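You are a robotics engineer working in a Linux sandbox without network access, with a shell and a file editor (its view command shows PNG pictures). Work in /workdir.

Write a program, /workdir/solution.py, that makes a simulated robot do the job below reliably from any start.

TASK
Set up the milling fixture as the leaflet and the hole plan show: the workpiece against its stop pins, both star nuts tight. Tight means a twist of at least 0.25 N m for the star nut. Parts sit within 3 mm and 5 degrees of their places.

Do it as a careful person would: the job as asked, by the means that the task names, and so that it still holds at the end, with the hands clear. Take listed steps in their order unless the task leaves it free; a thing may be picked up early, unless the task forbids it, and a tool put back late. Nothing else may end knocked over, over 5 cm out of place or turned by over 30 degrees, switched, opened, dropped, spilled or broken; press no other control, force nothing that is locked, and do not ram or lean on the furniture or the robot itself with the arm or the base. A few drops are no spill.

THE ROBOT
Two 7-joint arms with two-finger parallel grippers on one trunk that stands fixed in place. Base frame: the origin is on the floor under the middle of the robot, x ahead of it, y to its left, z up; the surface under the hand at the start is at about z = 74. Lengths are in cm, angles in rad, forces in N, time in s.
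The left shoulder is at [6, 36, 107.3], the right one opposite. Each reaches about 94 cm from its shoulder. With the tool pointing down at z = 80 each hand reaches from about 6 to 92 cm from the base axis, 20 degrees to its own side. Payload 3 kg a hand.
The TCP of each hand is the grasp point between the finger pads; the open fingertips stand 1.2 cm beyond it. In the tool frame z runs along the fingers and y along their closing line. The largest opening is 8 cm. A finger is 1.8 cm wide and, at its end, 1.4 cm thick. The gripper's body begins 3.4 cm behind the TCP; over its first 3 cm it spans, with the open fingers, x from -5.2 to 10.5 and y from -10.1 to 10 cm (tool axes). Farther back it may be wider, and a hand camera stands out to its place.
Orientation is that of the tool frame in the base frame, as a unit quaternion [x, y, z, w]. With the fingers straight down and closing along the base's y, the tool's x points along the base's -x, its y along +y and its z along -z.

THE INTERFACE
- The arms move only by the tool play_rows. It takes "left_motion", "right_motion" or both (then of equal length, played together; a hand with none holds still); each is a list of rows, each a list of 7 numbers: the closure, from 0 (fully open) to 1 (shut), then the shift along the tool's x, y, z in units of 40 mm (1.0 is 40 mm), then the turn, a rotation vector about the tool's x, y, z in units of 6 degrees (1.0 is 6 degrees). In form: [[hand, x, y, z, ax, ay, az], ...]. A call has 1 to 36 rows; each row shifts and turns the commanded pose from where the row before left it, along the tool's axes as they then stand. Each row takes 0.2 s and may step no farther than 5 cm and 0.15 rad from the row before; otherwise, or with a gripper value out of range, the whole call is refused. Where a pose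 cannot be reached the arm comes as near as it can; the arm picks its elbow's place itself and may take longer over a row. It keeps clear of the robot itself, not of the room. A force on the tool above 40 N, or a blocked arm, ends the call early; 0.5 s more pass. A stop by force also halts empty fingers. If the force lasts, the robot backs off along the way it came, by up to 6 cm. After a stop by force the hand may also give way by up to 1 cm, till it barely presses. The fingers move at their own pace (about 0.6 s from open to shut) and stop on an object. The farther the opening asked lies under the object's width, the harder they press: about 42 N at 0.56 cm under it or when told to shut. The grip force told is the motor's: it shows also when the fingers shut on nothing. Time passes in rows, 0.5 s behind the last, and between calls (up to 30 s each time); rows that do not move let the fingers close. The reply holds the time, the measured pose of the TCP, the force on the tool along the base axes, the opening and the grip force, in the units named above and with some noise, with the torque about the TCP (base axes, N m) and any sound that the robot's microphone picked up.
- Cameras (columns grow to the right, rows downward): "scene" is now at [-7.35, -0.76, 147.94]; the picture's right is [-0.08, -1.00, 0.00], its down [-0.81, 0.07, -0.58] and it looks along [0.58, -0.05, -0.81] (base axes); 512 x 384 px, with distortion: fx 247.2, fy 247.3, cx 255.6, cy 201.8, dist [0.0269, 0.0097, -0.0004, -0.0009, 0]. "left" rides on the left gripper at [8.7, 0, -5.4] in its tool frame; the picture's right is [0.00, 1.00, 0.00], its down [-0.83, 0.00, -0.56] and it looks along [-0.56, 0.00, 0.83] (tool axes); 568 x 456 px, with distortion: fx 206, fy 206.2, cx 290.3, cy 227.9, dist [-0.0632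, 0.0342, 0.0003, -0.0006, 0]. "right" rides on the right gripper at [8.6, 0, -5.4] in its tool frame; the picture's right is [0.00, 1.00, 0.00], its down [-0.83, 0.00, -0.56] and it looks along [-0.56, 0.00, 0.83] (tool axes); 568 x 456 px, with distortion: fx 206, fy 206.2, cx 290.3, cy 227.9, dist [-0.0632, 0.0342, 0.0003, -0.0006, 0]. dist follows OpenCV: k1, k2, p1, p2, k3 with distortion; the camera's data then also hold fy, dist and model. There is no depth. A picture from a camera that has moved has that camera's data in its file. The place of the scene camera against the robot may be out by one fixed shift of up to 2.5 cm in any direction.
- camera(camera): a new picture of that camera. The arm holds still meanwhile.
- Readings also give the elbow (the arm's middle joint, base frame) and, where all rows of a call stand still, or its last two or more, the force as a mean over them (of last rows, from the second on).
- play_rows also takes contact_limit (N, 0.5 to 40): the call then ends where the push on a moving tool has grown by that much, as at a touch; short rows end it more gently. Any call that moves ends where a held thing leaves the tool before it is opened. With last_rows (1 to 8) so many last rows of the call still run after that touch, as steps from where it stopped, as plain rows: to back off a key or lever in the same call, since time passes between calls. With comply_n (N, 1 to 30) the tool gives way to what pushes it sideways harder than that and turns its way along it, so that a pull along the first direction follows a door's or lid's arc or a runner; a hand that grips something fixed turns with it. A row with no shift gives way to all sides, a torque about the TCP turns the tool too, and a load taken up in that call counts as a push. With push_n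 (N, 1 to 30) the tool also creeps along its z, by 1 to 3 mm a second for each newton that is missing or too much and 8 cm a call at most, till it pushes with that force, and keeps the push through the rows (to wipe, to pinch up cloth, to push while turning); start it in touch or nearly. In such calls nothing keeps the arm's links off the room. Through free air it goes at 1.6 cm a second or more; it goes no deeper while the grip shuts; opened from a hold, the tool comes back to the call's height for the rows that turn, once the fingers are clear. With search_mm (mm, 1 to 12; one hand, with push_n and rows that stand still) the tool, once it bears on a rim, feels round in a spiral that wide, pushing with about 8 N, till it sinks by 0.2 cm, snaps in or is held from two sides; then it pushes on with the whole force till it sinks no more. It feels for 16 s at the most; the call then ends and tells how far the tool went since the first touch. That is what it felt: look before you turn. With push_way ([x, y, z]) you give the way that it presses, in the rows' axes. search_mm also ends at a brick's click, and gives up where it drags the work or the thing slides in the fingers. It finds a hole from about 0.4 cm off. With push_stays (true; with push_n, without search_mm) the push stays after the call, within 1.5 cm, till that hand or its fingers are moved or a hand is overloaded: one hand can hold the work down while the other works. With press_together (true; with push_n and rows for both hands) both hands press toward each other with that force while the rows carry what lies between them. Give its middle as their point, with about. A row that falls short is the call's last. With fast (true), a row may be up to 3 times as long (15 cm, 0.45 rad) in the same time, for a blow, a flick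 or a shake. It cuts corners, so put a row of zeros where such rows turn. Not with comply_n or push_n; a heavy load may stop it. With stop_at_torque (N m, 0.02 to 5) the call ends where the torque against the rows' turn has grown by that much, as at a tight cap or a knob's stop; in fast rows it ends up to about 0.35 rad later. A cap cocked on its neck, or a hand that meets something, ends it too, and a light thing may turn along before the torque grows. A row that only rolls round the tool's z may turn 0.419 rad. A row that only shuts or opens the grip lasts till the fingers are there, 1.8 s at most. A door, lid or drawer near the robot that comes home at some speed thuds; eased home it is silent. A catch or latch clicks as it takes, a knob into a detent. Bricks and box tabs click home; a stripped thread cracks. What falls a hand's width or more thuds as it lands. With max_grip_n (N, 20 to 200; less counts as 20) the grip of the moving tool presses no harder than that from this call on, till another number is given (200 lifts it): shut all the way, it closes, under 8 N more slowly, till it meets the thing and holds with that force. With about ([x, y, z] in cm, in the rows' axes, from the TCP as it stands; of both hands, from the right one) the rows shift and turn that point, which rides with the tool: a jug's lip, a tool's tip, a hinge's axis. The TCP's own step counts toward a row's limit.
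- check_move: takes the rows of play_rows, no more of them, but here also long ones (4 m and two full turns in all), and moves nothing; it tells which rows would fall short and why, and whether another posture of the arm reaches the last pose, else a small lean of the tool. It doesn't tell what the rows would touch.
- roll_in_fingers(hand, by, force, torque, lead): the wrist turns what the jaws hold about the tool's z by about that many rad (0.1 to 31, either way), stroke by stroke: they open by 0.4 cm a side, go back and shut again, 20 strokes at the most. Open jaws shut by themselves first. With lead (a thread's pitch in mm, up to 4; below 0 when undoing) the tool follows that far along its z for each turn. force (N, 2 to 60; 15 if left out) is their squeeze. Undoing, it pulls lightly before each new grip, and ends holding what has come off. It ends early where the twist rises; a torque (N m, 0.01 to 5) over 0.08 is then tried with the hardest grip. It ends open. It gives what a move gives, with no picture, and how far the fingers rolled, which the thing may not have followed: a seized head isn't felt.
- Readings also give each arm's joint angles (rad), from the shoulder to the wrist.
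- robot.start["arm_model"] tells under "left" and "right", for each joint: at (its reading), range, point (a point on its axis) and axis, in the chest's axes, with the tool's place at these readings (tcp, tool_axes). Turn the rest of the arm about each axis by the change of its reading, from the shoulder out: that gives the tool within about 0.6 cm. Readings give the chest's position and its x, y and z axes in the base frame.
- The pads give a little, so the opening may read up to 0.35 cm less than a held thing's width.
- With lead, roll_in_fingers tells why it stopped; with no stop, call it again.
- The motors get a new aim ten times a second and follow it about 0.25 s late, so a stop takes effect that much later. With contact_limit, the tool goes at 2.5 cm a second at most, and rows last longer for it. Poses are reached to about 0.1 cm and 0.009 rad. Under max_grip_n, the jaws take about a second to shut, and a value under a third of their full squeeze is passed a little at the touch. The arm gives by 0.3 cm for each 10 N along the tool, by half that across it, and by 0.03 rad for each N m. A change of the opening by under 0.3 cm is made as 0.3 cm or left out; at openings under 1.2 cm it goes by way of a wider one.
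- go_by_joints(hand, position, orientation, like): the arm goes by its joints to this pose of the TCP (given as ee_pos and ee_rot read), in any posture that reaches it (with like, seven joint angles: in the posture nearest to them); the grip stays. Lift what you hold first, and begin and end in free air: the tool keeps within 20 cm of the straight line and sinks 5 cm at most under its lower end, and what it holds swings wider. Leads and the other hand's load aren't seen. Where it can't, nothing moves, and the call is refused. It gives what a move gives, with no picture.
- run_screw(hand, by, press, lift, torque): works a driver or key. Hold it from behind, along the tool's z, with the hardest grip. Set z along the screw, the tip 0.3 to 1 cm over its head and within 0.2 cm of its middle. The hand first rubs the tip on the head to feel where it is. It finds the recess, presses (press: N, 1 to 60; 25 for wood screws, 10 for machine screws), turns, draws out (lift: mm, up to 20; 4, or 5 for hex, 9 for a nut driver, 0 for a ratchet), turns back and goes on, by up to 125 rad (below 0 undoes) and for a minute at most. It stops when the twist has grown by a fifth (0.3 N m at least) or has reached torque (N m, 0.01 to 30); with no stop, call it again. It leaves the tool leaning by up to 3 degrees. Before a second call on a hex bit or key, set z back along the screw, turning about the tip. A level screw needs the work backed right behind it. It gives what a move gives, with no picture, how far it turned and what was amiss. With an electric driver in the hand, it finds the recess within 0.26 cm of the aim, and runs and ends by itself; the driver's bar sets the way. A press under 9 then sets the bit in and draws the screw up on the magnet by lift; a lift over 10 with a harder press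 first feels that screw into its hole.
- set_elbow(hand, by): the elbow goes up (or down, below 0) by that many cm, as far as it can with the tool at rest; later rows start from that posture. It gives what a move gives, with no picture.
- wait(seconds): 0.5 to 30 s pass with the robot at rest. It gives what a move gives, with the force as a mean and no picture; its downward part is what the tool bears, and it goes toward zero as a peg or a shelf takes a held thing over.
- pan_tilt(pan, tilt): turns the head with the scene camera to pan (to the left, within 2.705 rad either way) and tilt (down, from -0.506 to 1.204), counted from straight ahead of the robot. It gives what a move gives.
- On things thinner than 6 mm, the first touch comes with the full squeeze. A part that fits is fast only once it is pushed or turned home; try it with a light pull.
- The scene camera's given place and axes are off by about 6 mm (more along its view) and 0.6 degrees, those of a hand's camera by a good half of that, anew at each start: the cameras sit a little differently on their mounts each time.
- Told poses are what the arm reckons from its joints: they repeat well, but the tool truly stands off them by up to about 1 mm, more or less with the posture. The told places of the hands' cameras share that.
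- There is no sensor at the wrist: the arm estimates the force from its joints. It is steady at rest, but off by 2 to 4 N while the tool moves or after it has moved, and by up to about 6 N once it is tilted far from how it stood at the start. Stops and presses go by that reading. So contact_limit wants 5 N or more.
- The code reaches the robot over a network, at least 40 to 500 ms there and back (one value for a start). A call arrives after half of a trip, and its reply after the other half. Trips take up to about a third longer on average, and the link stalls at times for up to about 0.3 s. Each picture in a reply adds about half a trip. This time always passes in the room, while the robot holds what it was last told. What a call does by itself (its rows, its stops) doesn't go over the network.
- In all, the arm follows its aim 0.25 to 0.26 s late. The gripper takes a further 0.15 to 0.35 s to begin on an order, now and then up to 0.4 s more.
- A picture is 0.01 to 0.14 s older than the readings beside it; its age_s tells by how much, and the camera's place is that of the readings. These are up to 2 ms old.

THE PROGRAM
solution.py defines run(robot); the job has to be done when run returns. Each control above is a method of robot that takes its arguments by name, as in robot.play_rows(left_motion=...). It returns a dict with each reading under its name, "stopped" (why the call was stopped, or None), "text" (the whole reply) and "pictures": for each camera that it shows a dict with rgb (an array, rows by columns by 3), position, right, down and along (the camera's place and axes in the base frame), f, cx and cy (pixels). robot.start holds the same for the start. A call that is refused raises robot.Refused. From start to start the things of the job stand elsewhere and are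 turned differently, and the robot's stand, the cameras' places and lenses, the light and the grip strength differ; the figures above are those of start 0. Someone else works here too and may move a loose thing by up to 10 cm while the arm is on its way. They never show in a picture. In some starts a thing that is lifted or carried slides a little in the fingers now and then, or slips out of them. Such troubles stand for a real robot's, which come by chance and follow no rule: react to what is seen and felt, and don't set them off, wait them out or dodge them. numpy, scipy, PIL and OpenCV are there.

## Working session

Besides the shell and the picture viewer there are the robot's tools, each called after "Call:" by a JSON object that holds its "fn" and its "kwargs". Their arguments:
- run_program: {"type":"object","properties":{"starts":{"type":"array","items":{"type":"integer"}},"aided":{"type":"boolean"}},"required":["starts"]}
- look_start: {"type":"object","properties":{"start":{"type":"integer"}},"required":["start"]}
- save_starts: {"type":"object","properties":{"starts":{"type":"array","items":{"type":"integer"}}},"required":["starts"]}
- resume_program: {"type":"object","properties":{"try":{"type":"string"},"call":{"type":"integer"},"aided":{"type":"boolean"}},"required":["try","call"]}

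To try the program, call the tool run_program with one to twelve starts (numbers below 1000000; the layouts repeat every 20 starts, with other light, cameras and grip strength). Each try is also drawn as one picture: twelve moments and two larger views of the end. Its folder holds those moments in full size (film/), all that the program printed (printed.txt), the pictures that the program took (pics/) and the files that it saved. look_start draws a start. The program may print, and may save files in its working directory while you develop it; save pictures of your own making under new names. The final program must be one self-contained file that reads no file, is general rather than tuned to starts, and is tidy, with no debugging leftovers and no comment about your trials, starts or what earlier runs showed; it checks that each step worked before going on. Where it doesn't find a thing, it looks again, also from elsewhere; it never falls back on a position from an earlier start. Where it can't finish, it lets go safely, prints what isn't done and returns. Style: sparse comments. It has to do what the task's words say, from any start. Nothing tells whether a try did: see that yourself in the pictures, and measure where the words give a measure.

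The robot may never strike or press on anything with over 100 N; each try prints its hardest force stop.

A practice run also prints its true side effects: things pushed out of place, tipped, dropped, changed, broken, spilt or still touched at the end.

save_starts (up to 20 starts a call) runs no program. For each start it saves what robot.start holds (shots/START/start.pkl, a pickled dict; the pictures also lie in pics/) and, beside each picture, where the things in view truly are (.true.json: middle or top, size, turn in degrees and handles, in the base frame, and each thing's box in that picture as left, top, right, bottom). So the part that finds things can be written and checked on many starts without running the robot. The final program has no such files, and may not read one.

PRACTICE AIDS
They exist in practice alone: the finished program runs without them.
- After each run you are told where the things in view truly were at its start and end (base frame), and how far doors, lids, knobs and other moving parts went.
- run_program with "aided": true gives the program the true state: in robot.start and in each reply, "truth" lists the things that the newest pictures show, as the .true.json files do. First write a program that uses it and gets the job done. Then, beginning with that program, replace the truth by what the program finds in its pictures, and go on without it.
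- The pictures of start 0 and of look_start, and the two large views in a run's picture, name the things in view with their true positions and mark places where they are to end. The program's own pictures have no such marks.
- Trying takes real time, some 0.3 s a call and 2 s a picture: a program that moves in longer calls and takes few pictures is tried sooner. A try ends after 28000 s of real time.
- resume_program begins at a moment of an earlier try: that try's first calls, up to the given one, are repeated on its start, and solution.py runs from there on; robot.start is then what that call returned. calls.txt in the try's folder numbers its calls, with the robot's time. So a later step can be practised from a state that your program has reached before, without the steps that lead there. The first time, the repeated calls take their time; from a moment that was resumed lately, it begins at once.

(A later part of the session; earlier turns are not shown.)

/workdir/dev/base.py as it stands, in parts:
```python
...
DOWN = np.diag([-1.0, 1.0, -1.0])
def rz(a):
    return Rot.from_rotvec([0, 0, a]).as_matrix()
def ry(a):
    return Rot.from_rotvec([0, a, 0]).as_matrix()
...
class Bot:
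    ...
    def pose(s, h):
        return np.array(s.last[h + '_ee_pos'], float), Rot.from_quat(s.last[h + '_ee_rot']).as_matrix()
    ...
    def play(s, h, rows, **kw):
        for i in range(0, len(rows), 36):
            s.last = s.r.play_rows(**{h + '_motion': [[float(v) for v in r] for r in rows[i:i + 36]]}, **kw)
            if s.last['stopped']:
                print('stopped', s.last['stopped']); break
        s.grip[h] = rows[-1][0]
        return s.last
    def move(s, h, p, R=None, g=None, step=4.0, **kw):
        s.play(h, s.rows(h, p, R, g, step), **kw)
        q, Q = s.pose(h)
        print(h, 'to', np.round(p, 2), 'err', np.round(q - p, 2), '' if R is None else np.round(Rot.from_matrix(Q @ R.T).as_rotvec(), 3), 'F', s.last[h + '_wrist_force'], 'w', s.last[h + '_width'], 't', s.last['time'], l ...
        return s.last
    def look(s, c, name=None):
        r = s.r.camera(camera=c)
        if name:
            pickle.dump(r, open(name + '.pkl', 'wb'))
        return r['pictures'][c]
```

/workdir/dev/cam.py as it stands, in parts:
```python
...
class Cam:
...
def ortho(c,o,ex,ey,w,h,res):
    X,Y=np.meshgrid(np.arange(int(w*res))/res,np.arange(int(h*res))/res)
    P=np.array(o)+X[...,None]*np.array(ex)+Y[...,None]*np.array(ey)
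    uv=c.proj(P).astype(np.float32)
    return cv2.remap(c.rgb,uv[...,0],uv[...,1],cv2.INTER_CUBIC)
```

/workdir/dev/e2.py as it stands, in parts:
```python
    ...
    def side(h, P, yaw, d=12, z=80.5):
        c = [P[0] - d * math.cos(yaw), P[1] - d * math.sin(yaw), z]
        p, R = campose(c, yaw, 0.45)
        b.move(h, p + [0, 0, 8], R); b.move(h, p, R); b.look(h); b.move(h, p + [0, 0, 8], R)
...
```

View /workdir/v/a.png

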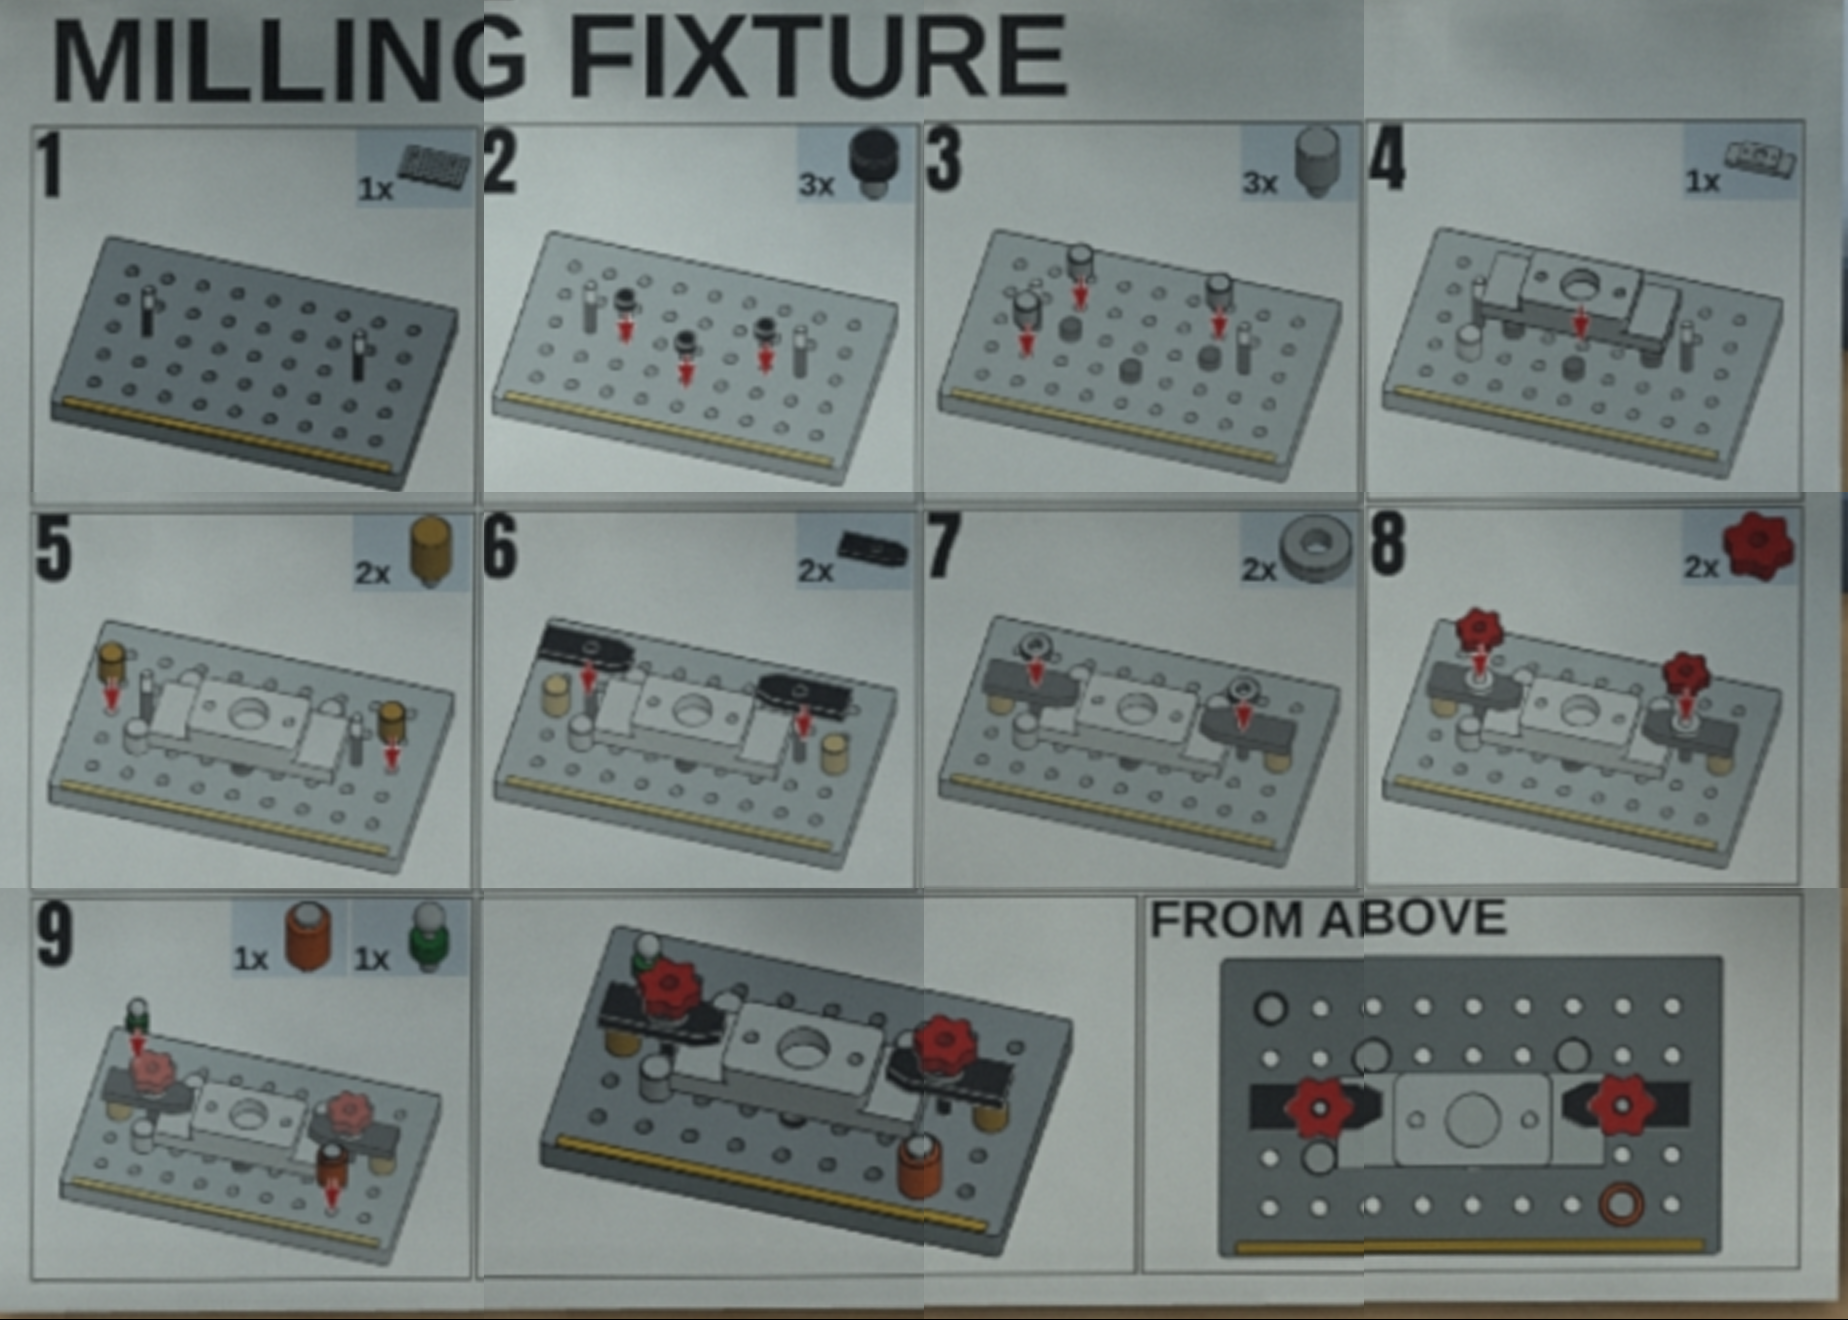

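View /workdir/v/b.png

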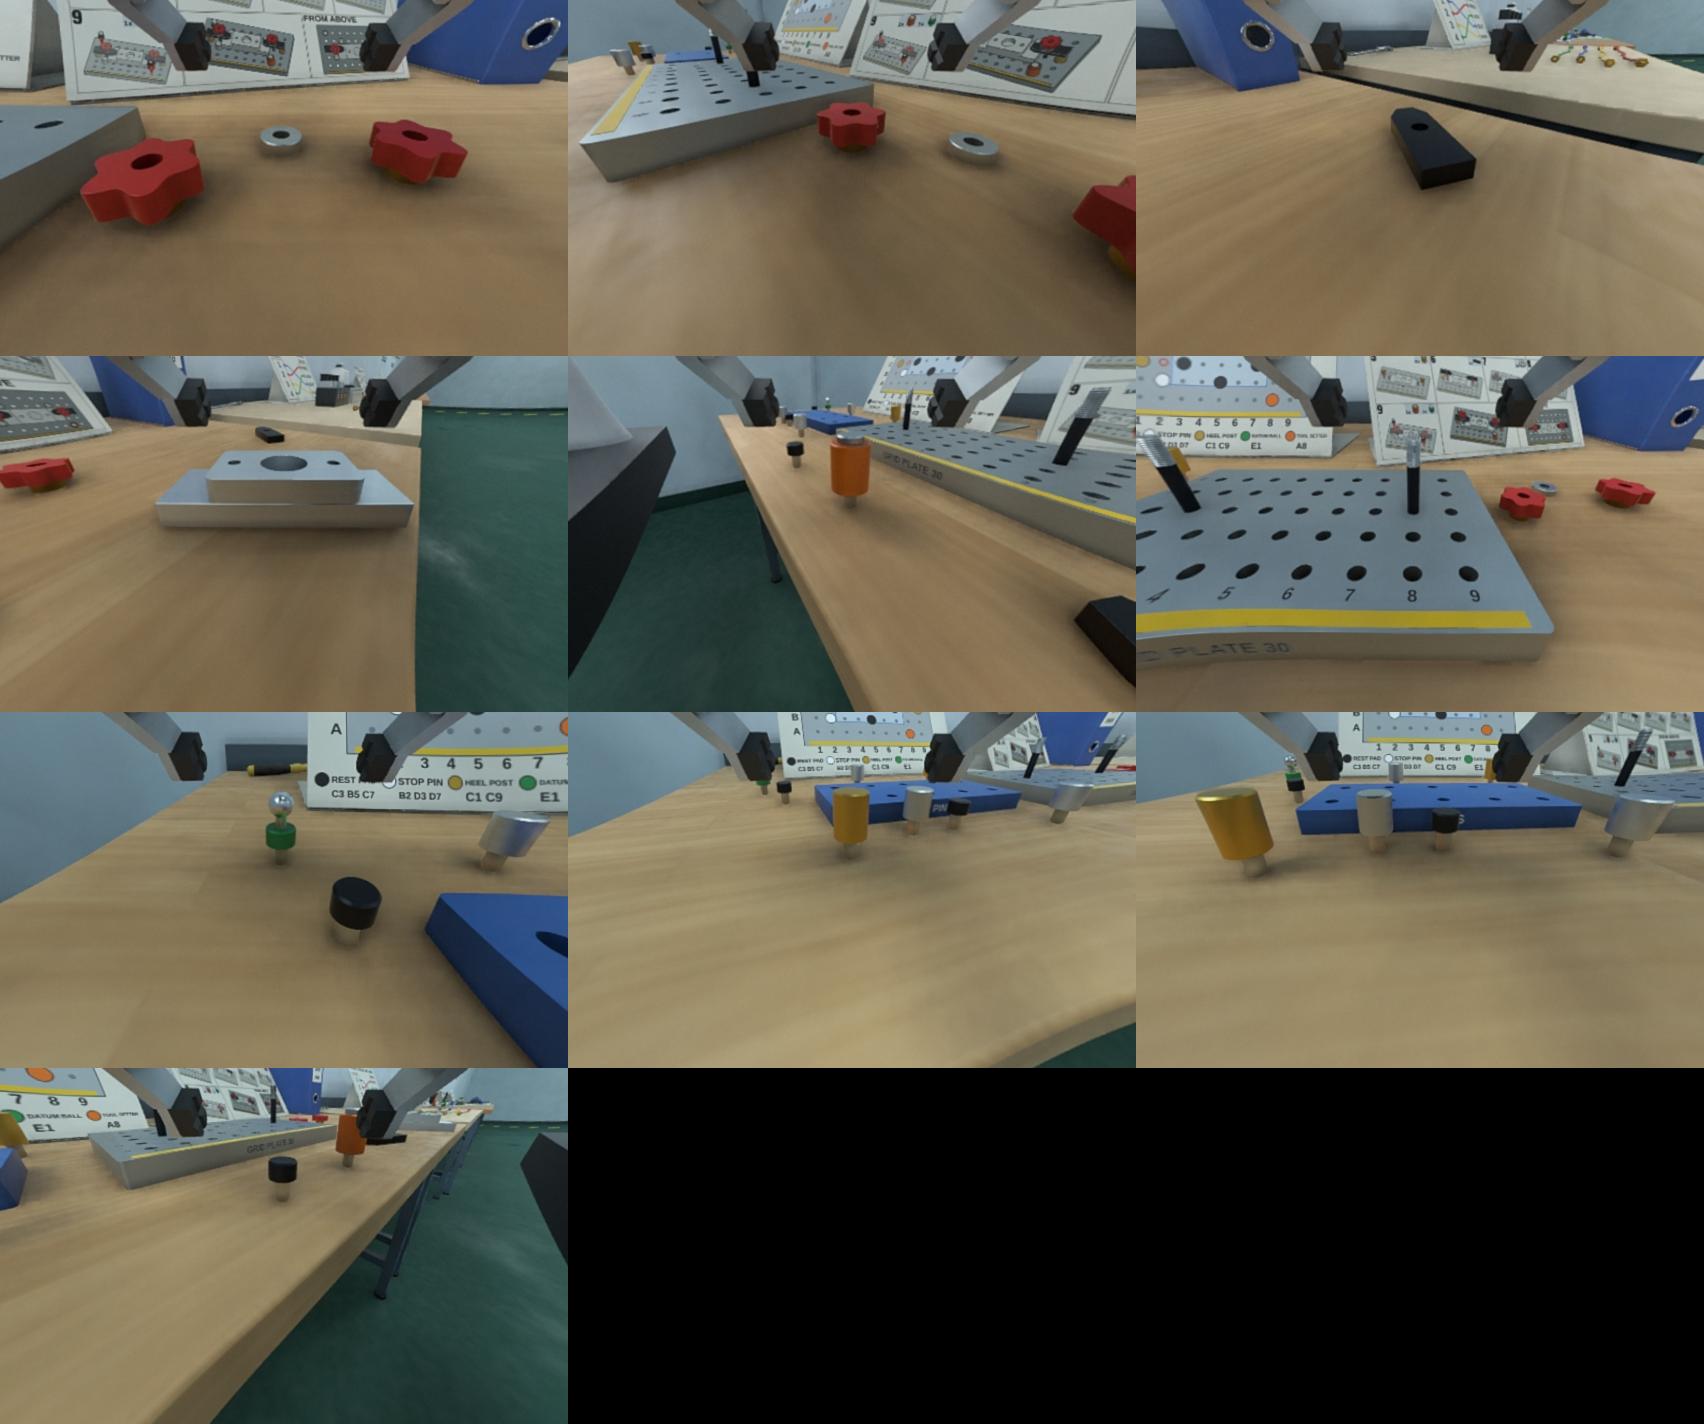

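```bash
cd /workdir
cat > dev/e3.py <<'EOF'
def campose(c, yaw, pitch):
    R = rz(yaw) @ ry(0.596 - (math.pi / 2 - pitch)) @ DOWN
    return np.array(c) - R @ np.array([8.65, 0, -5.4]), R
def run(robot):
    b = Bot(robot)
    b.move('right', [48, -12, 102], DOWN)
    p, R = campose([48, 16, 102], -math.pi / 2, 0.1)
    b.move('left', p, R); b.look('left')
    b.move('right', [48, -8, 102], rz(0.785) @ DOWN); b.look('left')
    b.move('right', [48, -6, 102], rz(1.5708) @ DOWN); b.look('left')
    b.move('right', [48, -6, 102], rz(1.5708) @ DOWN, g=1.0); b.play('right', [[1,0,0,0,0,0,0]]*4); b.look('left'); b.look('right')
    b.move('right', [48, -12, 102], DOWN)
    b.move('right', [48, -6, 102], rz(-1.5708) @ DOWN, g=0.6); b.look('left'); b.look('right')
    b.move('right', [48, -10, 106], DOWN, g=0.6); b.look('left')
EOF
cat dev/base.py dev/e3.py > solution.py
```

```text
(no output)
```

Call:
{"fn": "run_program", "kwargs": {"starts": [0], "aided": true}}

```text
start 0: the program ran to its end; ended at 26 s after 17 calls; force stops 0; side effects: none; picture: runs/005_start0/film.png
truly, at the start (base frame, cm): rest pad middle [53.0, 47.6, 75.3], turned 109.0 degrees; rest pad middle [40.3, 33.2, 75.3], turned 42.0 degrees; rest pad middle [32.6, 8.0, 75.3], turned 59.0 degrees; stop pin middle [40.3, 37.5, 75.9], turned 131.0 degrees; stop pin middle [38.5, 21.7, 75.9], turned -106.0 degrees; stop pin middle [58.7, 35.9, 75.9], turned 123.0 degrees; heel post middle [38.1, 44.0, 76.3], turned -127.0 degrees; heel post middle [60.2, 20.9, 76.3], turned -61.0 degrees; datum ball middle [59.2, 50.4, 76.5], turned 28.0 degrees; tool setter middle [33.0, -1.9, 76.7], turned 83.0 degrees; aluminium workpiece middle [36.4, -39.8, 75.7], turned 33.0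 degrees; strap clamp middle [35.0, -17.5, 74.6], turned -109.0 degrees; thick washer middle [41.2, -25.0, 74.4], turned 141.0 degrees; strap clamp middle [50.1, -56.9, 74.6], turned 147.0 degrees; thick washer middle [58.1, -24.4, 74.4], turned -171.0 degrees; star nut middle [53.2, -19.2, 75.1], turned -93.0 degrees
truly, at the end (base frame, cm): rest pad middle [53.0, 47.6, 75.3], turned 109.0 degrees; rest pad middle [40.3, 33.2, 75.3], turned 42.0 degrees; rest pad middle [32.6, 8.0, 75.3], turned 59.0 degrees; stop pin middle [40.3, 37.5, 75.9], turned 131.0 degrees; stop pin middle [38.5, 21.7, 75.9], turned -106.0 degrees; stop pin middle [58.7, 35.9, 75.9], turned 123.0 degrees; heel post middle [38.1, 44.0, 76.3], turned -127.0 degrees; heel post middle [60.2, 20.9, 76.3], turned -61.0 degrees; datum ball middle [59.2, 50.4, 76.5], turned 28.0 degrees; tool setter middle [33.0, -1.9, 76.7], turned 83.0 degrees; aluminium workpiece middle [36.4, -39.8, 75.7], turned 33.0 degrees; strap clamp middle [35.0, -17.5, 74.6], turned -109.0 degrees; thick washer middle [41.2, -25.0, 74.4], turned 141.0 degrees; strap clamp middle [50.1, -56.9, 74.6], turned 147.0 degrees; thick washer middle [58.1, -24.4, 74.4], turned -171.0 degrees; star nut middle [53.2, -19.2, 75.1], turned -93.0 degrees
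right to [ 48 -12 102] err [-0.04 -0.03  0.02] [0.004 0.    0.   ] F [-0.1, 0.7, -0.4] w 8.0 t 1.0 []
left to [ 48.     6.31 105.18] err [ 0.05 -0.06  0.06] [ 0.002 -0.002 -0.005] F [-0.5, -0.1, 0.0] w 8.0 t 4.5 []
right to [ 48  -8 102] err [-0.01 -0.06  0.02] [-0.005  0.002  0.001] F [0.1, -0.8, 0.3] w 8.0 t 6.8 []
right to [ 48  -6 102] err [0.08 0.04 0.02] [ 0.001 -0.001 -0.003] F [-1.1, -0.1, 0.4] w 8.0 t 9.2 []
right to [ 48  -6 102] err [-0.07 -0.04  0.02] [ 0.001 -0.001 -0.003] F [-0.7, 0.6, 0.0] w 0.0 t 11.1 []
right to [ 48 -12 102] err [ 0.1   0.02 -0.02] [ 0.006 -0.004  0.004] F [-1.0, 1.6, 0.2] w 0.0 t 16.3 []
right to [ 48  -6 102] err [-0.05  0.05 -0.05] [-0.001  0.004 -0.003] F [-0.3, -0.3, -0.1] w 3.19 t 21.5 []
right to [ 48 -10 106] err [ 0.1  -0.04  0.04] [-0.004  0.     0.006] F [0.6, 0.8, 0.4] w 3.19 t 25.3 []
```

```bash
cd /workdir/dev; cat > o1.py <<'EOF'
from cam import *
import glob
fs=sorted(glob.glob('../runs/005_start0/pics/*left.png'))[1:]
print(fs)
T=[[47.96,-12.03,102.02],[48,-8.06,102.02],[48.08,-5.96,102.02],[47.93,-6.04,102.02],[47.95,-5.95,101.95],[48.1,-10.04,106.04]]
ims=[]
for f,t in zip(fs,T):
    c=Cam(f); s=22
    im=ortho(c,np.array(t)+[13,0,15],[-1,0,0],[0,0,-1],26,19,s).copy()
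    for x in range(-12,13,2):
        cv2.line(im,((x+13)*s,0),((x+13)*s,8),(255,0,0),1); cv2.putText(im,str(x),((x+13)*s-8,20),0,0.35,(255,0,0))
    for z in range(-2,15,2):
        cv2.line(im,(0,(15-z)*s),(8,(15-z)*s),(255,0,0),1); cv2.putText(im,str(z),(10,(15-z)*s+4),0,0.35,(255,0,0))
    for x in range(-12,13,2):
        for z in range(-2,15,2): cv2.circle(im,((x+13)*s,(15-z)*s),1,(255,0,0))
    ims.append(im)
cv2.imwrite('../v/a.png',np.vstack([np.hstack(ims[j*3:j*3+3]) for j in range(2)])[:,:,::-1])
EOF
python3 o1.py
```

```text
['../runs/005_start0/pics/003_left.png', '../runs/005_start0/pics/006_left.png', '../runs/005_start0/pics/008_left.png', '../runs/005_start0/pics/012_left.png', '../runs/005_start0/pics/017_left.png', '../runs/005_start0/pics/020_left.png']
```

View /workdir/v/a.png

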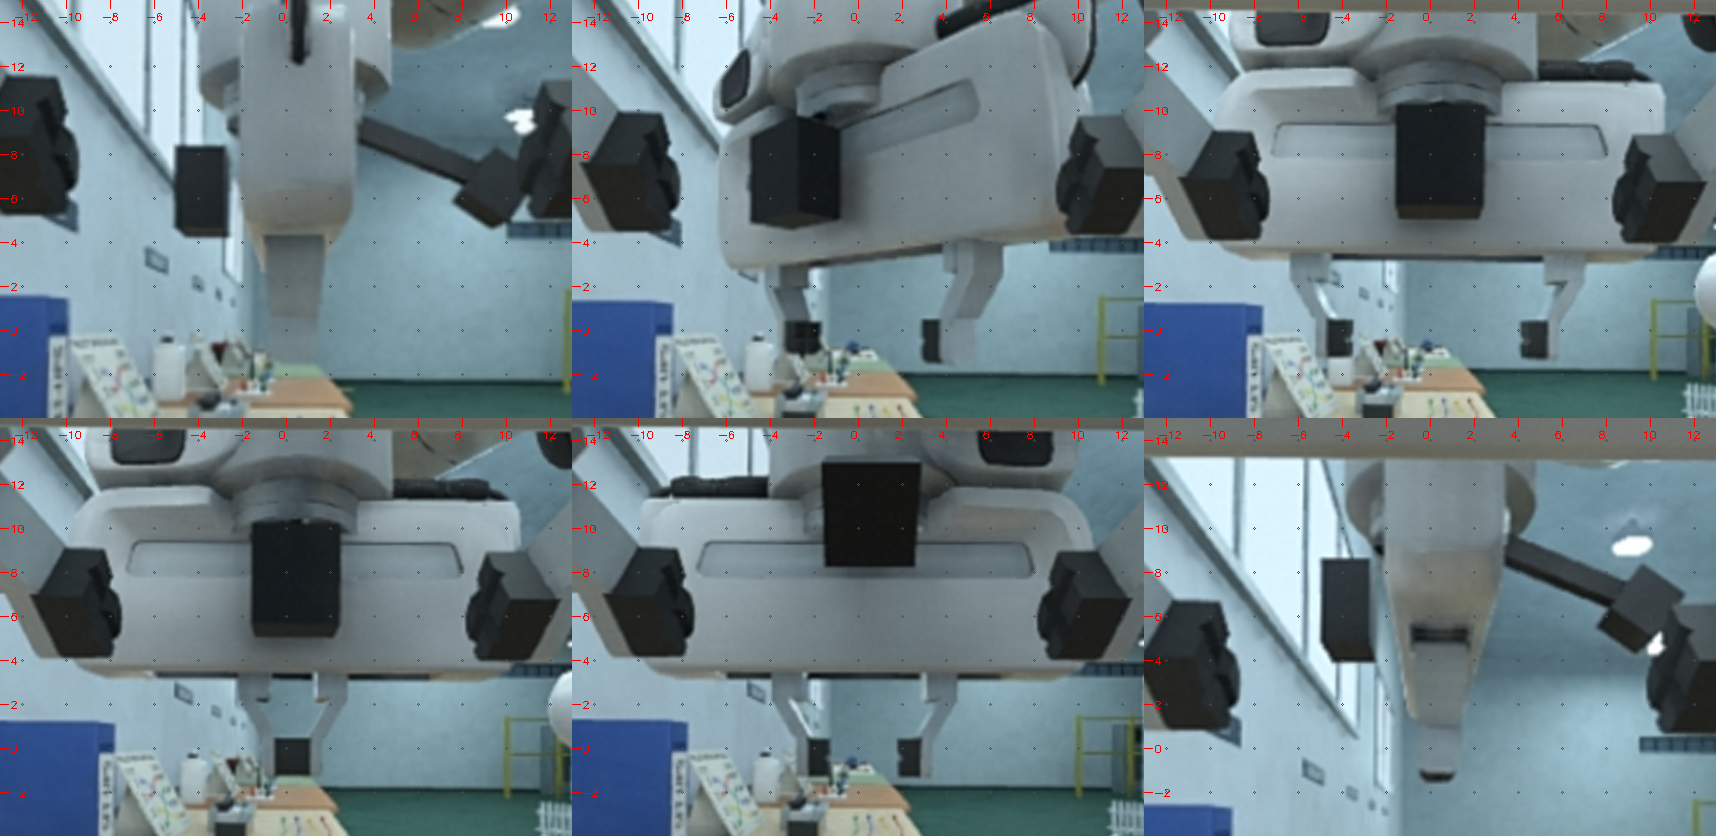

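```bash
cd /workdir
mkdir -p src; cat > src/a_geom.py <<'EOF'
import math

import cv2
import numpy as np
from scipy import ndimage
from scipy.optimize import least_squares
from scipy.spatial import cKDTree
from scipy.spatial.transform import Rotation

DOWN = np.diag([-1.0, 1.0, -1.0])
UP = np.array([0.0, 0.0, 1.0])
PITCH = 3.0
HOLE_R = 0.52
GRID = np.array([[(c - 4) * PITCH, (r - 2) * PITCH, 0.0] for r in range(5) for c in range(9)])


def rot(v):
    return Rotation.from_rotvec(np.asarray(v, float)).as_matrix()


def rotvec(R):
    return Rotation.from_matrix(R).as_rotvec()


def rz(a):
    return rot([0, 0, a])


def ry(a):
    return rot([0, a, 0])


def unit(v):
    return v / np.maximum(np.linalg.norm(v, axis=-1, keepdims=True), 1e-9)


def wrap(a, period=2 * math.pi):
    return (a + period / 2) % period - period / 2


def tool_frame(yaw, lean=0.0):
    """Fingers down; a positive lean lifts the camera's side."""
    return rz(yaw) @ ry(lean) @ DOWN


def sample(img, uv):
    """Bilinear samples of a picture at points of any shape."""
    flat = np.asarray(uv, np.float32).reshape(-1, 2)
    pad = -len(flat) % 256
    grid = np.vstack([flat, np.zeros((pad, 2), np.float32)]).reshape(-1, 256, 2)
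    out = cv2.remap(img, grid[..., 0], grid[..., 1], cv2.INTER_LINEAR, borderMode=cv2.BORDER_REPLICATE)
    return out.reshape(-1, *img.shape[2:])[:len(flat)].reshape(uv.shape[:-1] + img.shape[2:])


class View:
    """One picture with its camera; mount is the correction of the told camera pose."""

    def __init__(self, pic, mount=None):
        self.rgb = np.ascontiguousarray(pic["rgb"])
        self.log = np.log(self.rgb.astype(np.float32) + 8)
        self.told_p = np.array(pic["position"], float)
        self.told_R = Rotation.from_matrix(np.array([pic["right"], pic["down"], pic["along"]], float).T).as_matrix()
        self.K = np.array([[pic["f"], 0, pic["cx"]], [0, pic.get("fy", pic["f"]), pic["cy"]], [0, 0, 1.0]])
        self.dist = np.array(pic.get("dist", np.zeros(5)), float)
        self.set_mount(np.zeros(6) if mount is None else mount)

    def set_mount(self, mount):
        self.p = self.told_p + self.told_R @ mount[:3]
        self.R = self.told_R @ rot(mount[3:6])

    def project(self, P):
        q = (np.asarray(P, float) - self.p) @ self.R
        z = np.maximum(q[..., 2], 0.3)
        x, y = q[..., 0] / z, q[..., 1] / z
        r = np.minimum(x * x + y * y, 9.0)
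        k1, k2, p1, p2, k3 = self.dist
        g = 1 + r * (k1 + r * (k2 + r * k3))
        u = x * g + 2 * p1 * x * y + p2 * (r + 2 * x * x)
        v = y * g + 2 * p2 * x * y + p1 * (r + 2 * y * y)
        return np.stack([self.K[0, 0] * u + self.K[0, 2], self.K[1, 1] * v + self.K[1, 2]], -1)

    def ray(self, uv):
        uv = np.asarray(uv, float)
        n = cv2.undistortPointsIter(uv.reshape(-1, 1, 2), self.K, self.dist, None, None, (3, 30, 1e-8)).reshape(uv.shape)
        return unit(np.concatenate([n, np.ones(n.shape[:-1] + (1,))], -1) @ self.R.T)

    def hit(self, uv, z):
        d = self.ray(uv)
        return self.p + d * ((z - self.p[2]) / np.minimum(d[..., 2], -1e-3))[..., None]

    def inside(self, uv, margin=3):
        h, w = self.rgb.shape[:2]
        return (uv[..., 0] > margin) & (uv[..., 0] < w - 1 - margin) & (uv[..., 1] > margin) & (uv[..., 1] < h - 1 - margin)


def find_grid(view, z):
    """Rough middle and turn of the hole grid, and the number of holes that agree."""
    res = 6.0
    x, y = np.meshgrid(np.arange(20, 95, 1 / res), np.arange(-45, 45, 1 / res), indexing="ij")
    P = np.stack([x, y, np.full_like(x, z)], -1)
    uv = view.project(P)
    flat = sample(view.log, uv)
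    grey = flat.mean(-1)
    dark = cv2.morphologyEx(grey, cv2.MORPH_CLOSE, cv2.getStructuringElement(cv2.MORPH_ELLIPSE, (11, 11))) - grey
    dark = cv2.GaussianBlur(dark, (0, 0), 1.5) * view.inside(uv)
    pts = P[(dark == ndimage.maximum_filter(dark, 9)) & (dark > 0.2)][:, :2]
    if len(pts) < 20:
        return None
    tree = cKDTree(pts)
    best = (0, None)
    for i, j in tree.query_pairs(1.1 * PITCH):
        d = pts[j] - pts[i]
        if np.hypot(*d) < 0.9 * PITCH:
            continue
        yaw = wrap(math.atan2(d[1], d[0]), math.pi / 2)
        q = (pts - pts[i]) @ rz(yaw)[:2, :2] / PITCH
        k = np.round(q)
        A = np.c_[k, np.ones(len(k))]
        on = (np.abs(q - k).max(1) < 0.2) & (np.abs(k).max(1) <= 2)
        if on.sum() < 12:
            continue
        for _ in range(3):
            M = np.linalg.lstsq(A[on], pts[on], rcond=None)[0]
            on = (np.linalg.norm(A @ M - pts, axis=1) < 0.45) & (np.abs(k).max(1) <= 8)
        votes = np.zeros((17, 17))
        votes[k[on, 0].astype(int) + 8, k[on, 1].astype(int) + 8] = 1
        for shape, along in (((5, 9), 1), ((9, 5), 0)):
            total = ndimage.uniform_filter(votes, shape, mode="constant") * 45
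            a, b = np.unravel_index(total.argmax(), total.shape)
            if total[a, b] > best[0] + 0.5:
                best = (total[a, b], np.array([a - 8, b - 8, 1]) @ M, math.atan2(M[along, 1], M[along, 0]))
    if best[0] < 30:
        return None
    count, middle, yaw = best
    middle = np.array([*middle, z])
    stripe = np.array([[u, -8.35, 0] for u in range(-12, 13, 2)])
    yellow = [np.median(sample(view.log, view.project(middle + stripe @ rz(a).T)) @ [0.5, 0.5, -1]) for a in (yaw, yaw + math.pi)]
    return middle, wrap(yaw + math.pi * (yellow[1] > yellow[0])), count


def hole_centres(view, middle, R, reach):
    """Pixels of the holes' centres, from circles fitted to their rims; nan where a rim is not clean."""
    a = np.linspace(0, 2 * math.pi, 32, endpoint=False)
    spokes = np.stack([np.cos(a), np.sin(a), 0 * a], -1)
    grey = view.log.mean(-1)
    lin = np.exp(grey)
    centre = GRID.copy()
    A = np.c_[spokes[:, :2], np.ones(len(a))]
    for span in (reach, 0.25, 0.2):
        r = np.linspace(max(HOLE_R - span, 0.05), HOLE_R + span, 31)
        uv = view.project(middle + (centre[:, None, None] + spokes[None, :, None] * r[:, None]) @ R.T)
        profile = sample(lin, uv)
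        rise = np.maximum(np.diff(profile, axis=-1), 0) ** 2 + 1e-6
        edge = (rise * (r[1:] + r[:-1]) / 2).sum(-1) / rise.sum(-1)
        step = np.log(profile[..., -3:].mean(-1) / profile[..., :3].mean(-1))
        fit = edge @ np.linalg.pinv(A).T
        centre[:, :2] += fit[:, :2]
    rough = (edge - fit @ A.T).std(1)
    good = (rough < 0.035) & (step.min(1) > 0.15) & (np.abs(fit[:, 2] - HOLE_R) < 0.1) & view.inside(uv).all((1, 2))
    out = view.project(middle + centre @ R.T)
    out[~good] = np.nan
    return out
EOF
cat > dev/t1.py <<'EOF'
import sys,pickle,time; sys.path.insert(0,'/workdir/src')
from a_geom import *
for i in range(20):
    d=pickle.load(open(f'/workdir/shots/{i}/start.pkl','rb'))
    s=f'{i}'
    for c in ['scene','left','right']:
        t=time.time(); v=View(d['pictures'][c]); g=find_grid(v,76)
        s+=f' | {c} '+('None' if g is None else f'{g[0][:2].round(1)} {math.degrees(g[1]):.1f} n{g[2]:.0f}')+f' {time.time()-t:.1f}s'
    print(s)
EOF
python3 dev/t1.py
```

```text
0 | scene [51.3  1.2] -89.7 n41 0.1s | left [50.2  0.1] -90.7 n39 0.0s | right [50.6 -0.5] -90.2 n44 0.0s
1 | scene [ 44.8 -14.5] -88.4 n42 0.0s | left [ 45.6 -15.3] -89.7 n36 0.0s | right [ 48.  -15.4] 90.0 n30 0.0s
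2 | scene [55.6  0.1] -88.9 n42 0.0s | left [55.  -0.9] -90.1 n41 0.0s | right [55.3 -1. ] -89.4 n43 0.0s
3 | scene [55.   0.7] -89.6 n41 0.0s | left None 0.0s | right [58.9  0.9] 90.1 n40 0.0s
4 | scene [45.2 -4.9] -89.3 n42 0.0s | left [45.  -5.7] -89.5 n43 0.0s | right [48.  -4.9] 90.9 n34 0.0s
5 | scene [47.6 -0.7] -89.7 n42 0.0s | left None 0.0s | right [50.7  0.5] -90.1 n44 0.0s
6 | scene [63.6 -8.9] -89.6 n41 0.0s | left [ 65.2 -10.2] -90.2 n42 0.0s | right [65.  -9.2] -90.5 n43 0.0s
7 | scene [ 54.  -15.1] -90.7 n41 0.0s | left None 0.0s | right [ 55.4 -14.9] -89.9 n44 0.0s
8 | scene [43.3 -1.3] -90.1 n41 0.0s | left [45.  -0.4] -89.9 n41 0.0s | right [45.   0.3] -90.0 n45 0.0s
9 | scene [54.5 -7.3] -90.3 n41 0.0s | left None 0.0s | right [55.8 -9.7] -89.7 n44 0.0s
10 | scene [ 46.4 -15. ] -89.7 n43 0.0s | left None 0.0s | right [ 45.2 -14.1] -90.4 n44 0.0s
11 | scene [ 48.8 -14.2] -89.7 n42 0.0s | left None 0.0s | right [ 49.7 -15. ] -89.7 n45 0.0s
12 | scene [54.8 -0.8] -90.4 n41 0.0s | left [55.9 -0.5] -89.8 n42 0.0s | right [55.2 -0. ] -90.2 n44 0.0s
13 | scene [50.8  4.3] -90.9 n41 0.0s | left [50.7  4.7] -89.9 n42 0.0s | right [53.3  4.4] 90.4 n39 0.0s
14 | scene [ 69.8 -15.9] -91.1 n40 0.0s | left [ 70.6 -15.9] -89.5 n36 0.0s | right [ 70.4 -14.8] -90.1 n43 0.0s
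15 | scene [55.7  0.8] -89.7 n41 0.0s | left [55.3  0.2] -90.3 n44 0.0s | right [56.   0.7] -90.5 n44 0.0s
16 | scene [56.9 -9.3] -90.7 n40 0.0s | left [ 54.9 -11.1] -90.0 n33 0.0s | right [ 55.2 -10.2] -90.2 n43 0.0s
17 | scene [55.6 -0.2] -90.6 n41 0.0s | left [55.3 -0.9] -91.3 n42 0.0s | right [55.4  0.2] -90.5 n44 0.0s
18 | scene [59.1 -5.2] -88.8 n40 0.0s | left [61.1 -6.2] -89.9 n32 0.0s | right [60.1 -5.3] -89.9 n44 0.0s
19 | scene [ 46. -15.] -90.1 n41 0.0s | left [ 45.6 -15.3] -90.2 n45 0.0s | right [ 45.3 -14.8] -89.9 n36 0.0s
```

```bash
cd /workdir; cat > dev/e4.py <<'EOF'
import builtins
LOG=[]
def print(*a): LOG.append(' '.join(str(x) for x in a))
def run(robot):
    try: run2(robot)
    finally: open('log.txt','w').write('\n'.join(LOG))
def run2(robot):
    b = Bot(robot)
    data = []
    def shot(h, tag):
        b.last = robot.wait(seconds=0.5)
        print('   settled', b.last[h + '_ee_pos'], b.last[h + '_ee_rot'], b.last[h+'_wrist_force'])
        r = robot.camera(camera=h)
        data.append(dict(tag=tag, hand=h, pic=r['pictures'][h], truth=r.get('truth'), read={k: v for k, v in b.last.items() if k.startswith(h)}))
    c = find_grid(View(robot.start['pictures']['scene']), 76)[0]
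    park = {'left': [40, 42, 100], 'right': [40, -50, 100]}
    b.move('left', park['left'], DOWN)
    for h, s in (('right', 1), ('left', -1)):
        az = math.atan2(c[1] + 36 * s, c[0] - 6)
        for yaw, lean in ((0, 0.6), (az - 1.4 * s, 0.3), (az, 0.0), (az + 1.4 * s, 0.3), (az + 0.7 * s, 0.75), (0, 0.2)):
            R = tool_frame(yaw, lean)
            look = R @ np.array([-math.sin(0.40), 0, math.cos(0.40)])
            p = c - look * 23 - R @ np.array([8.65, 0, -5.4])
            b.move(h, p, R); shot(h, 'cal')
        R = tool_frame(0, 0.3)
        for dx, dy in ((-10, 2), (8, 12), (-10, 26), (8, 40), (-10, 46)):
            b.move(h, [c[0] + dx + 2, c[1] - s * dy, 96], R); shot(h, 'survey')
        if h == 'right':
            for i in range(3):
                b.play(h, [[0, 0, 0, 0, 0, 0, 0]]); print('zero', b.last['right_ee_pos'], b.last['right_ee_rot'])
        b.move(h, park[h], DOWN)
    r = robot.camera(camera='scene')
    data.append(dict(tag='scene', hand='scene', pic=r['pictures']['scene'], truth=r.get('truth')))
    pickle.dump(data, open('data.pkl', 'wb'))
EOF
cat src/a_geom.py dev/base.py dev/e4.py > solution.py
```

```text
(no output)
```

Call:
{"fn": "run_program", "kwargs": {"starts": [1,3,8], "aided": true}}

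```text
start 1: the program ran to its end; ended at 89 s after 73 calls; force stops 0; side effects: none; picture: runs/006_start1/film.png
truly, at the start (base frame, cm): rest pad middle [30.8, 24.7, 75.3], turned -5.0 degrees; rest pad middle [30.4, -7.7, 75.3], turned 69.0 degrees; rest pad middle [32.4, 17.2, 75.3], turned 108.0 degrees; stop pin middle [40.7, 36.3, 75.9], turned -9.0 degrees; stop pin middle [37.6, 15.1, 76.4], turned 54.0 degrees; stop pin middle [46.3, 17.0, 76.4], turned -90.0 degrees; heel post middle [50.1, 34.4, 76.3], turned -121.0 degrees; heel post middle [35.3, 10.5, 76.3], turned 98.0 degrees; datum ball middle [25.8, -0.9, 76.5], turned -175.0 degrees; tool setter middle [52.2, 14.9, 76.7], turned -152.0 degrees; aluminium workpiece middle [35.3, -38.1, 75.7], turned -179.0 degrees; strap clamp middle [27.1, -22.6, 74.6], turned 27.0 degrees; thick washer middle [51.6, -38.3, 74.4], turned 69.0 degrees; strap clamp middle [33.3, -58.4, 74.6], turned -81.0 degrees; thick washer middle [29.4, -47.4, 74.4], turned 104.0 degrees; star nut middle [37.7, -45.9, 75.1], turned -8.0 degrees
truly, at the end (base frame, cm): rest pad middle [30.8, 24.7, 75.3], turned -5.0 degrees; rest pad middle [30.4, -7.7, 75.3], turned 69.0 degrees; rest pad middle [32.4, 17.2, 75.3], turned 108.0 degrees; stop pin middle [40.7, 36.3, 75.9], turned -9.0 degrees; stop pin middle [37.6, 15.1, 76.4], turned 54.0 degrees; stop pin middle [46.3, 17.0, 76.4], turned -90.0 degrees; heel post middle [50.1, 34.4, 76.3], turned -121.0 degrees; heel post middle [35.3, 10.5, 76.3], turned 98.0 degrees; datum ball middle [25.8, -0.9, 76.5], turned -175.0 degrees; tool setter middle [52.2, 14.9, 76.7], turned -152.0 degrees; aluminium workpiece middle [35.3, -38.1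, 75.7], turned -179.0 degrees; strap clamp middle [27.1, -22.6, 74.6], turned 27.0 degrees; thick washer middle [51.6, -38.3, 74.4], turned 69.0 degrees; strap clamp middle [33.3, -58.4, 74.6], turned -81.0 degrees; thick washer middle [29.4, -47.4, 74.4], turned 104.0 degrees; star nut middle [37.7, -45.9, 75.1], turned -8.0 degrees

start 3: the program ran to its end; ended at 82 s after 73 calls; force stops 0; side effects: none; picture: runs/006_start3/film.png
truly, at the start (base frame, cm): rest pad middle [64.4, 34.4, 75.3], turned 13.0 degrees; rest pad middle [37.3, 15.8, 75.3], turned 56.0 degrees; rest pad middle [38.6, 29.5, 75.3], turned 147.0 degrees; stop pin middle [61.7, 40.1, 75.9], turned 27.0 degrees; stop pin middle [50.7, 27.2, 76.4], turned -90.0 degrees; stop pin middle [67.7, 20.3, 75.9], turned 24.0 degrees; heel post middle [37.2, 42.4, 76.3], turned -15.0 degrees; heel post middle [37.0, 10.9, 76.3], turned 110.0 degrees; datum ball middle [45.0, 35.1, 76.5], turned -92.0 degrees; tool setter middle [63.5, 21.1, 75.3], turned -90.0 degrees; aluminium workpiece middle [44.9, -27.6, 75.7], turned 122.0 degrees; strap clamp middle [66.9, -23.8, 74.6], turned -87.0 degrees; thick washer middle [41.2, 5.2, 74.4], turned 143.0 degrees; strap clamp middle [58.4, -40.2, 74.6], turned -69.0 degrees; thick washer middle [51.9, -40.4, 74.4], turned -68.0 degrees; star nut middle [55.8, -23.7, 75.1], turned -144.0 degrees
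truly, at the end (base frame, cm): rest pad middle [64.4, 34.4, 75.3], turned 13.0 degrees; rest pad middle [37.3, 15.8, 75.3], turned 56.0 degrees; rest pad middle [38.6, 29.5, 75.3], turned 147.0 degrees; stop pin middle [61.7, 40.1, 75.9], turned 27.0 degrees; stop pin middle [50.7, 27.2, 76.4], turned -90.0 degrees; stop pin middle [67.7, 20.3, 75.9], turned 24.0 degrees; heel post middle [37.2, 42.4, 76.3], turned -15.0 degrees; heel post middle [37.0, 10.9, 76.3], turned 110.0 degrees; datum ball middle [45.0, 35.1, 76.5], turned -92.0 degrees; tool setter middle [63.5, 21.1, 75.3], turned -90.0 degrees; aluminium workpiece middle [44.9, -27.6, 75.7], turned 122.0 degrees; strap clamp middle [66.9, -23.8, 74.6], turned -87.0 degrees; thick washer middle [41.2, 5.2, 74.4], turned 143.0 degrees; strap clamp middle [58.4, -40.2, 74.6], turned -69.0 degrees; thick washer middle [51.9, -40.4, 74.4], turned -68.0 degrees; star nut middle [55.8, -23.7, 75.1], turned -144.0 degrees

start 8: the program ran to its end; ended at 81 s after 73 calls; force stops 0; side effects: none; picture: runs/006_start8/film.png
truly, at the start (base frame, cm): rest pad middle [52.7, 39.9, 75.3], turned -24.0 degrees; rest pad middle [62.7, 15.8, 75.3], turned -64.0 degrees; rest pad middle [30.2, 15.3, 75.3], turned -11.0 degrees; stop pin middle [27.8, 37.3, 75.9], turned 170.0 degrees; stop pin middle [28.2, 22.3, 75.9], turned 174.0 degrees; stop pin middle [52.7, 32.7, 75.0], turned 90.0 degrees; heel post middle [28.0, 27.6, 76.3], turned 59.0 degrees; heel post middle [55.9, 24.4, 76.3], turned -177.0 degrees; datum ball middle [56.6, 30.4, 76.5], turned -88.0 degrees; tool setter middle [57.3, 35.9, 76.7], turned 139.0 degrees; aluminium workpiece middle [30.7, -32.5, 75.7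], turned -119.0 degrees; strap clamp middle [43.8, -20.4, 74.6], turned -139.0 degrees; thick washer middle [31.7, -20.6, 74.4], turned 14.0 degrees; strap clamp middle [45.9, -55.0, 74.6], turned -106.0 degrees; thick washer middle [27.3, -4.9, 74.4], turned 138.0 degrees; star nut middle [57.8, -36.8, 75.1], turned 96.0 degrees
truly, at the end (base frame, cm): rest pad middle [52.7, 39.9, 75.3], turned -24.0 degrees; rest pad middle [62.7, 15.8, 75.3], turned -64.0 degrees; rest pad middle [30.2, 15.3, 75.3], turned -11.0 degrees; stop pin middle [27.8, 37.3, 75.9], turned 170.0 degrees; stop pin middle [28.2, 22.3, 75.9], turned 174.0 degrees; stop pin middle [52.7, 32.7, 75.0], turned 90.0 degrees; heel post middle [28.0, 27.6, 76.3], turned 59.0 degrees; heel post middle [55.9, 24.4, 76.3], turned -177.0 degrees; datum ball middle [56.6, 30.4, 76.5], turned -88.0 degrees; tool setter middle [57.3, 35.9, 76.7], turned 139.0 degrees; aluminium workpiece middle [30.7, -32.5, 75.7], turned -119.0 degrees; strap clamp middle [43.8, -20.4, 74.6], turned -139.0 degrees; thick washer middle [31.7, -20.6, 74.4], turned 14.0 degrees; strap clamp middle [45.9, -55.0, 74.6], turned -106.0 degrees; thick washer middle [27.3, -4.9, 74.4], turned 138.0 degrees; star nut middle [57.8, -36.8, 75.1], turned 96.0 degrees
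```

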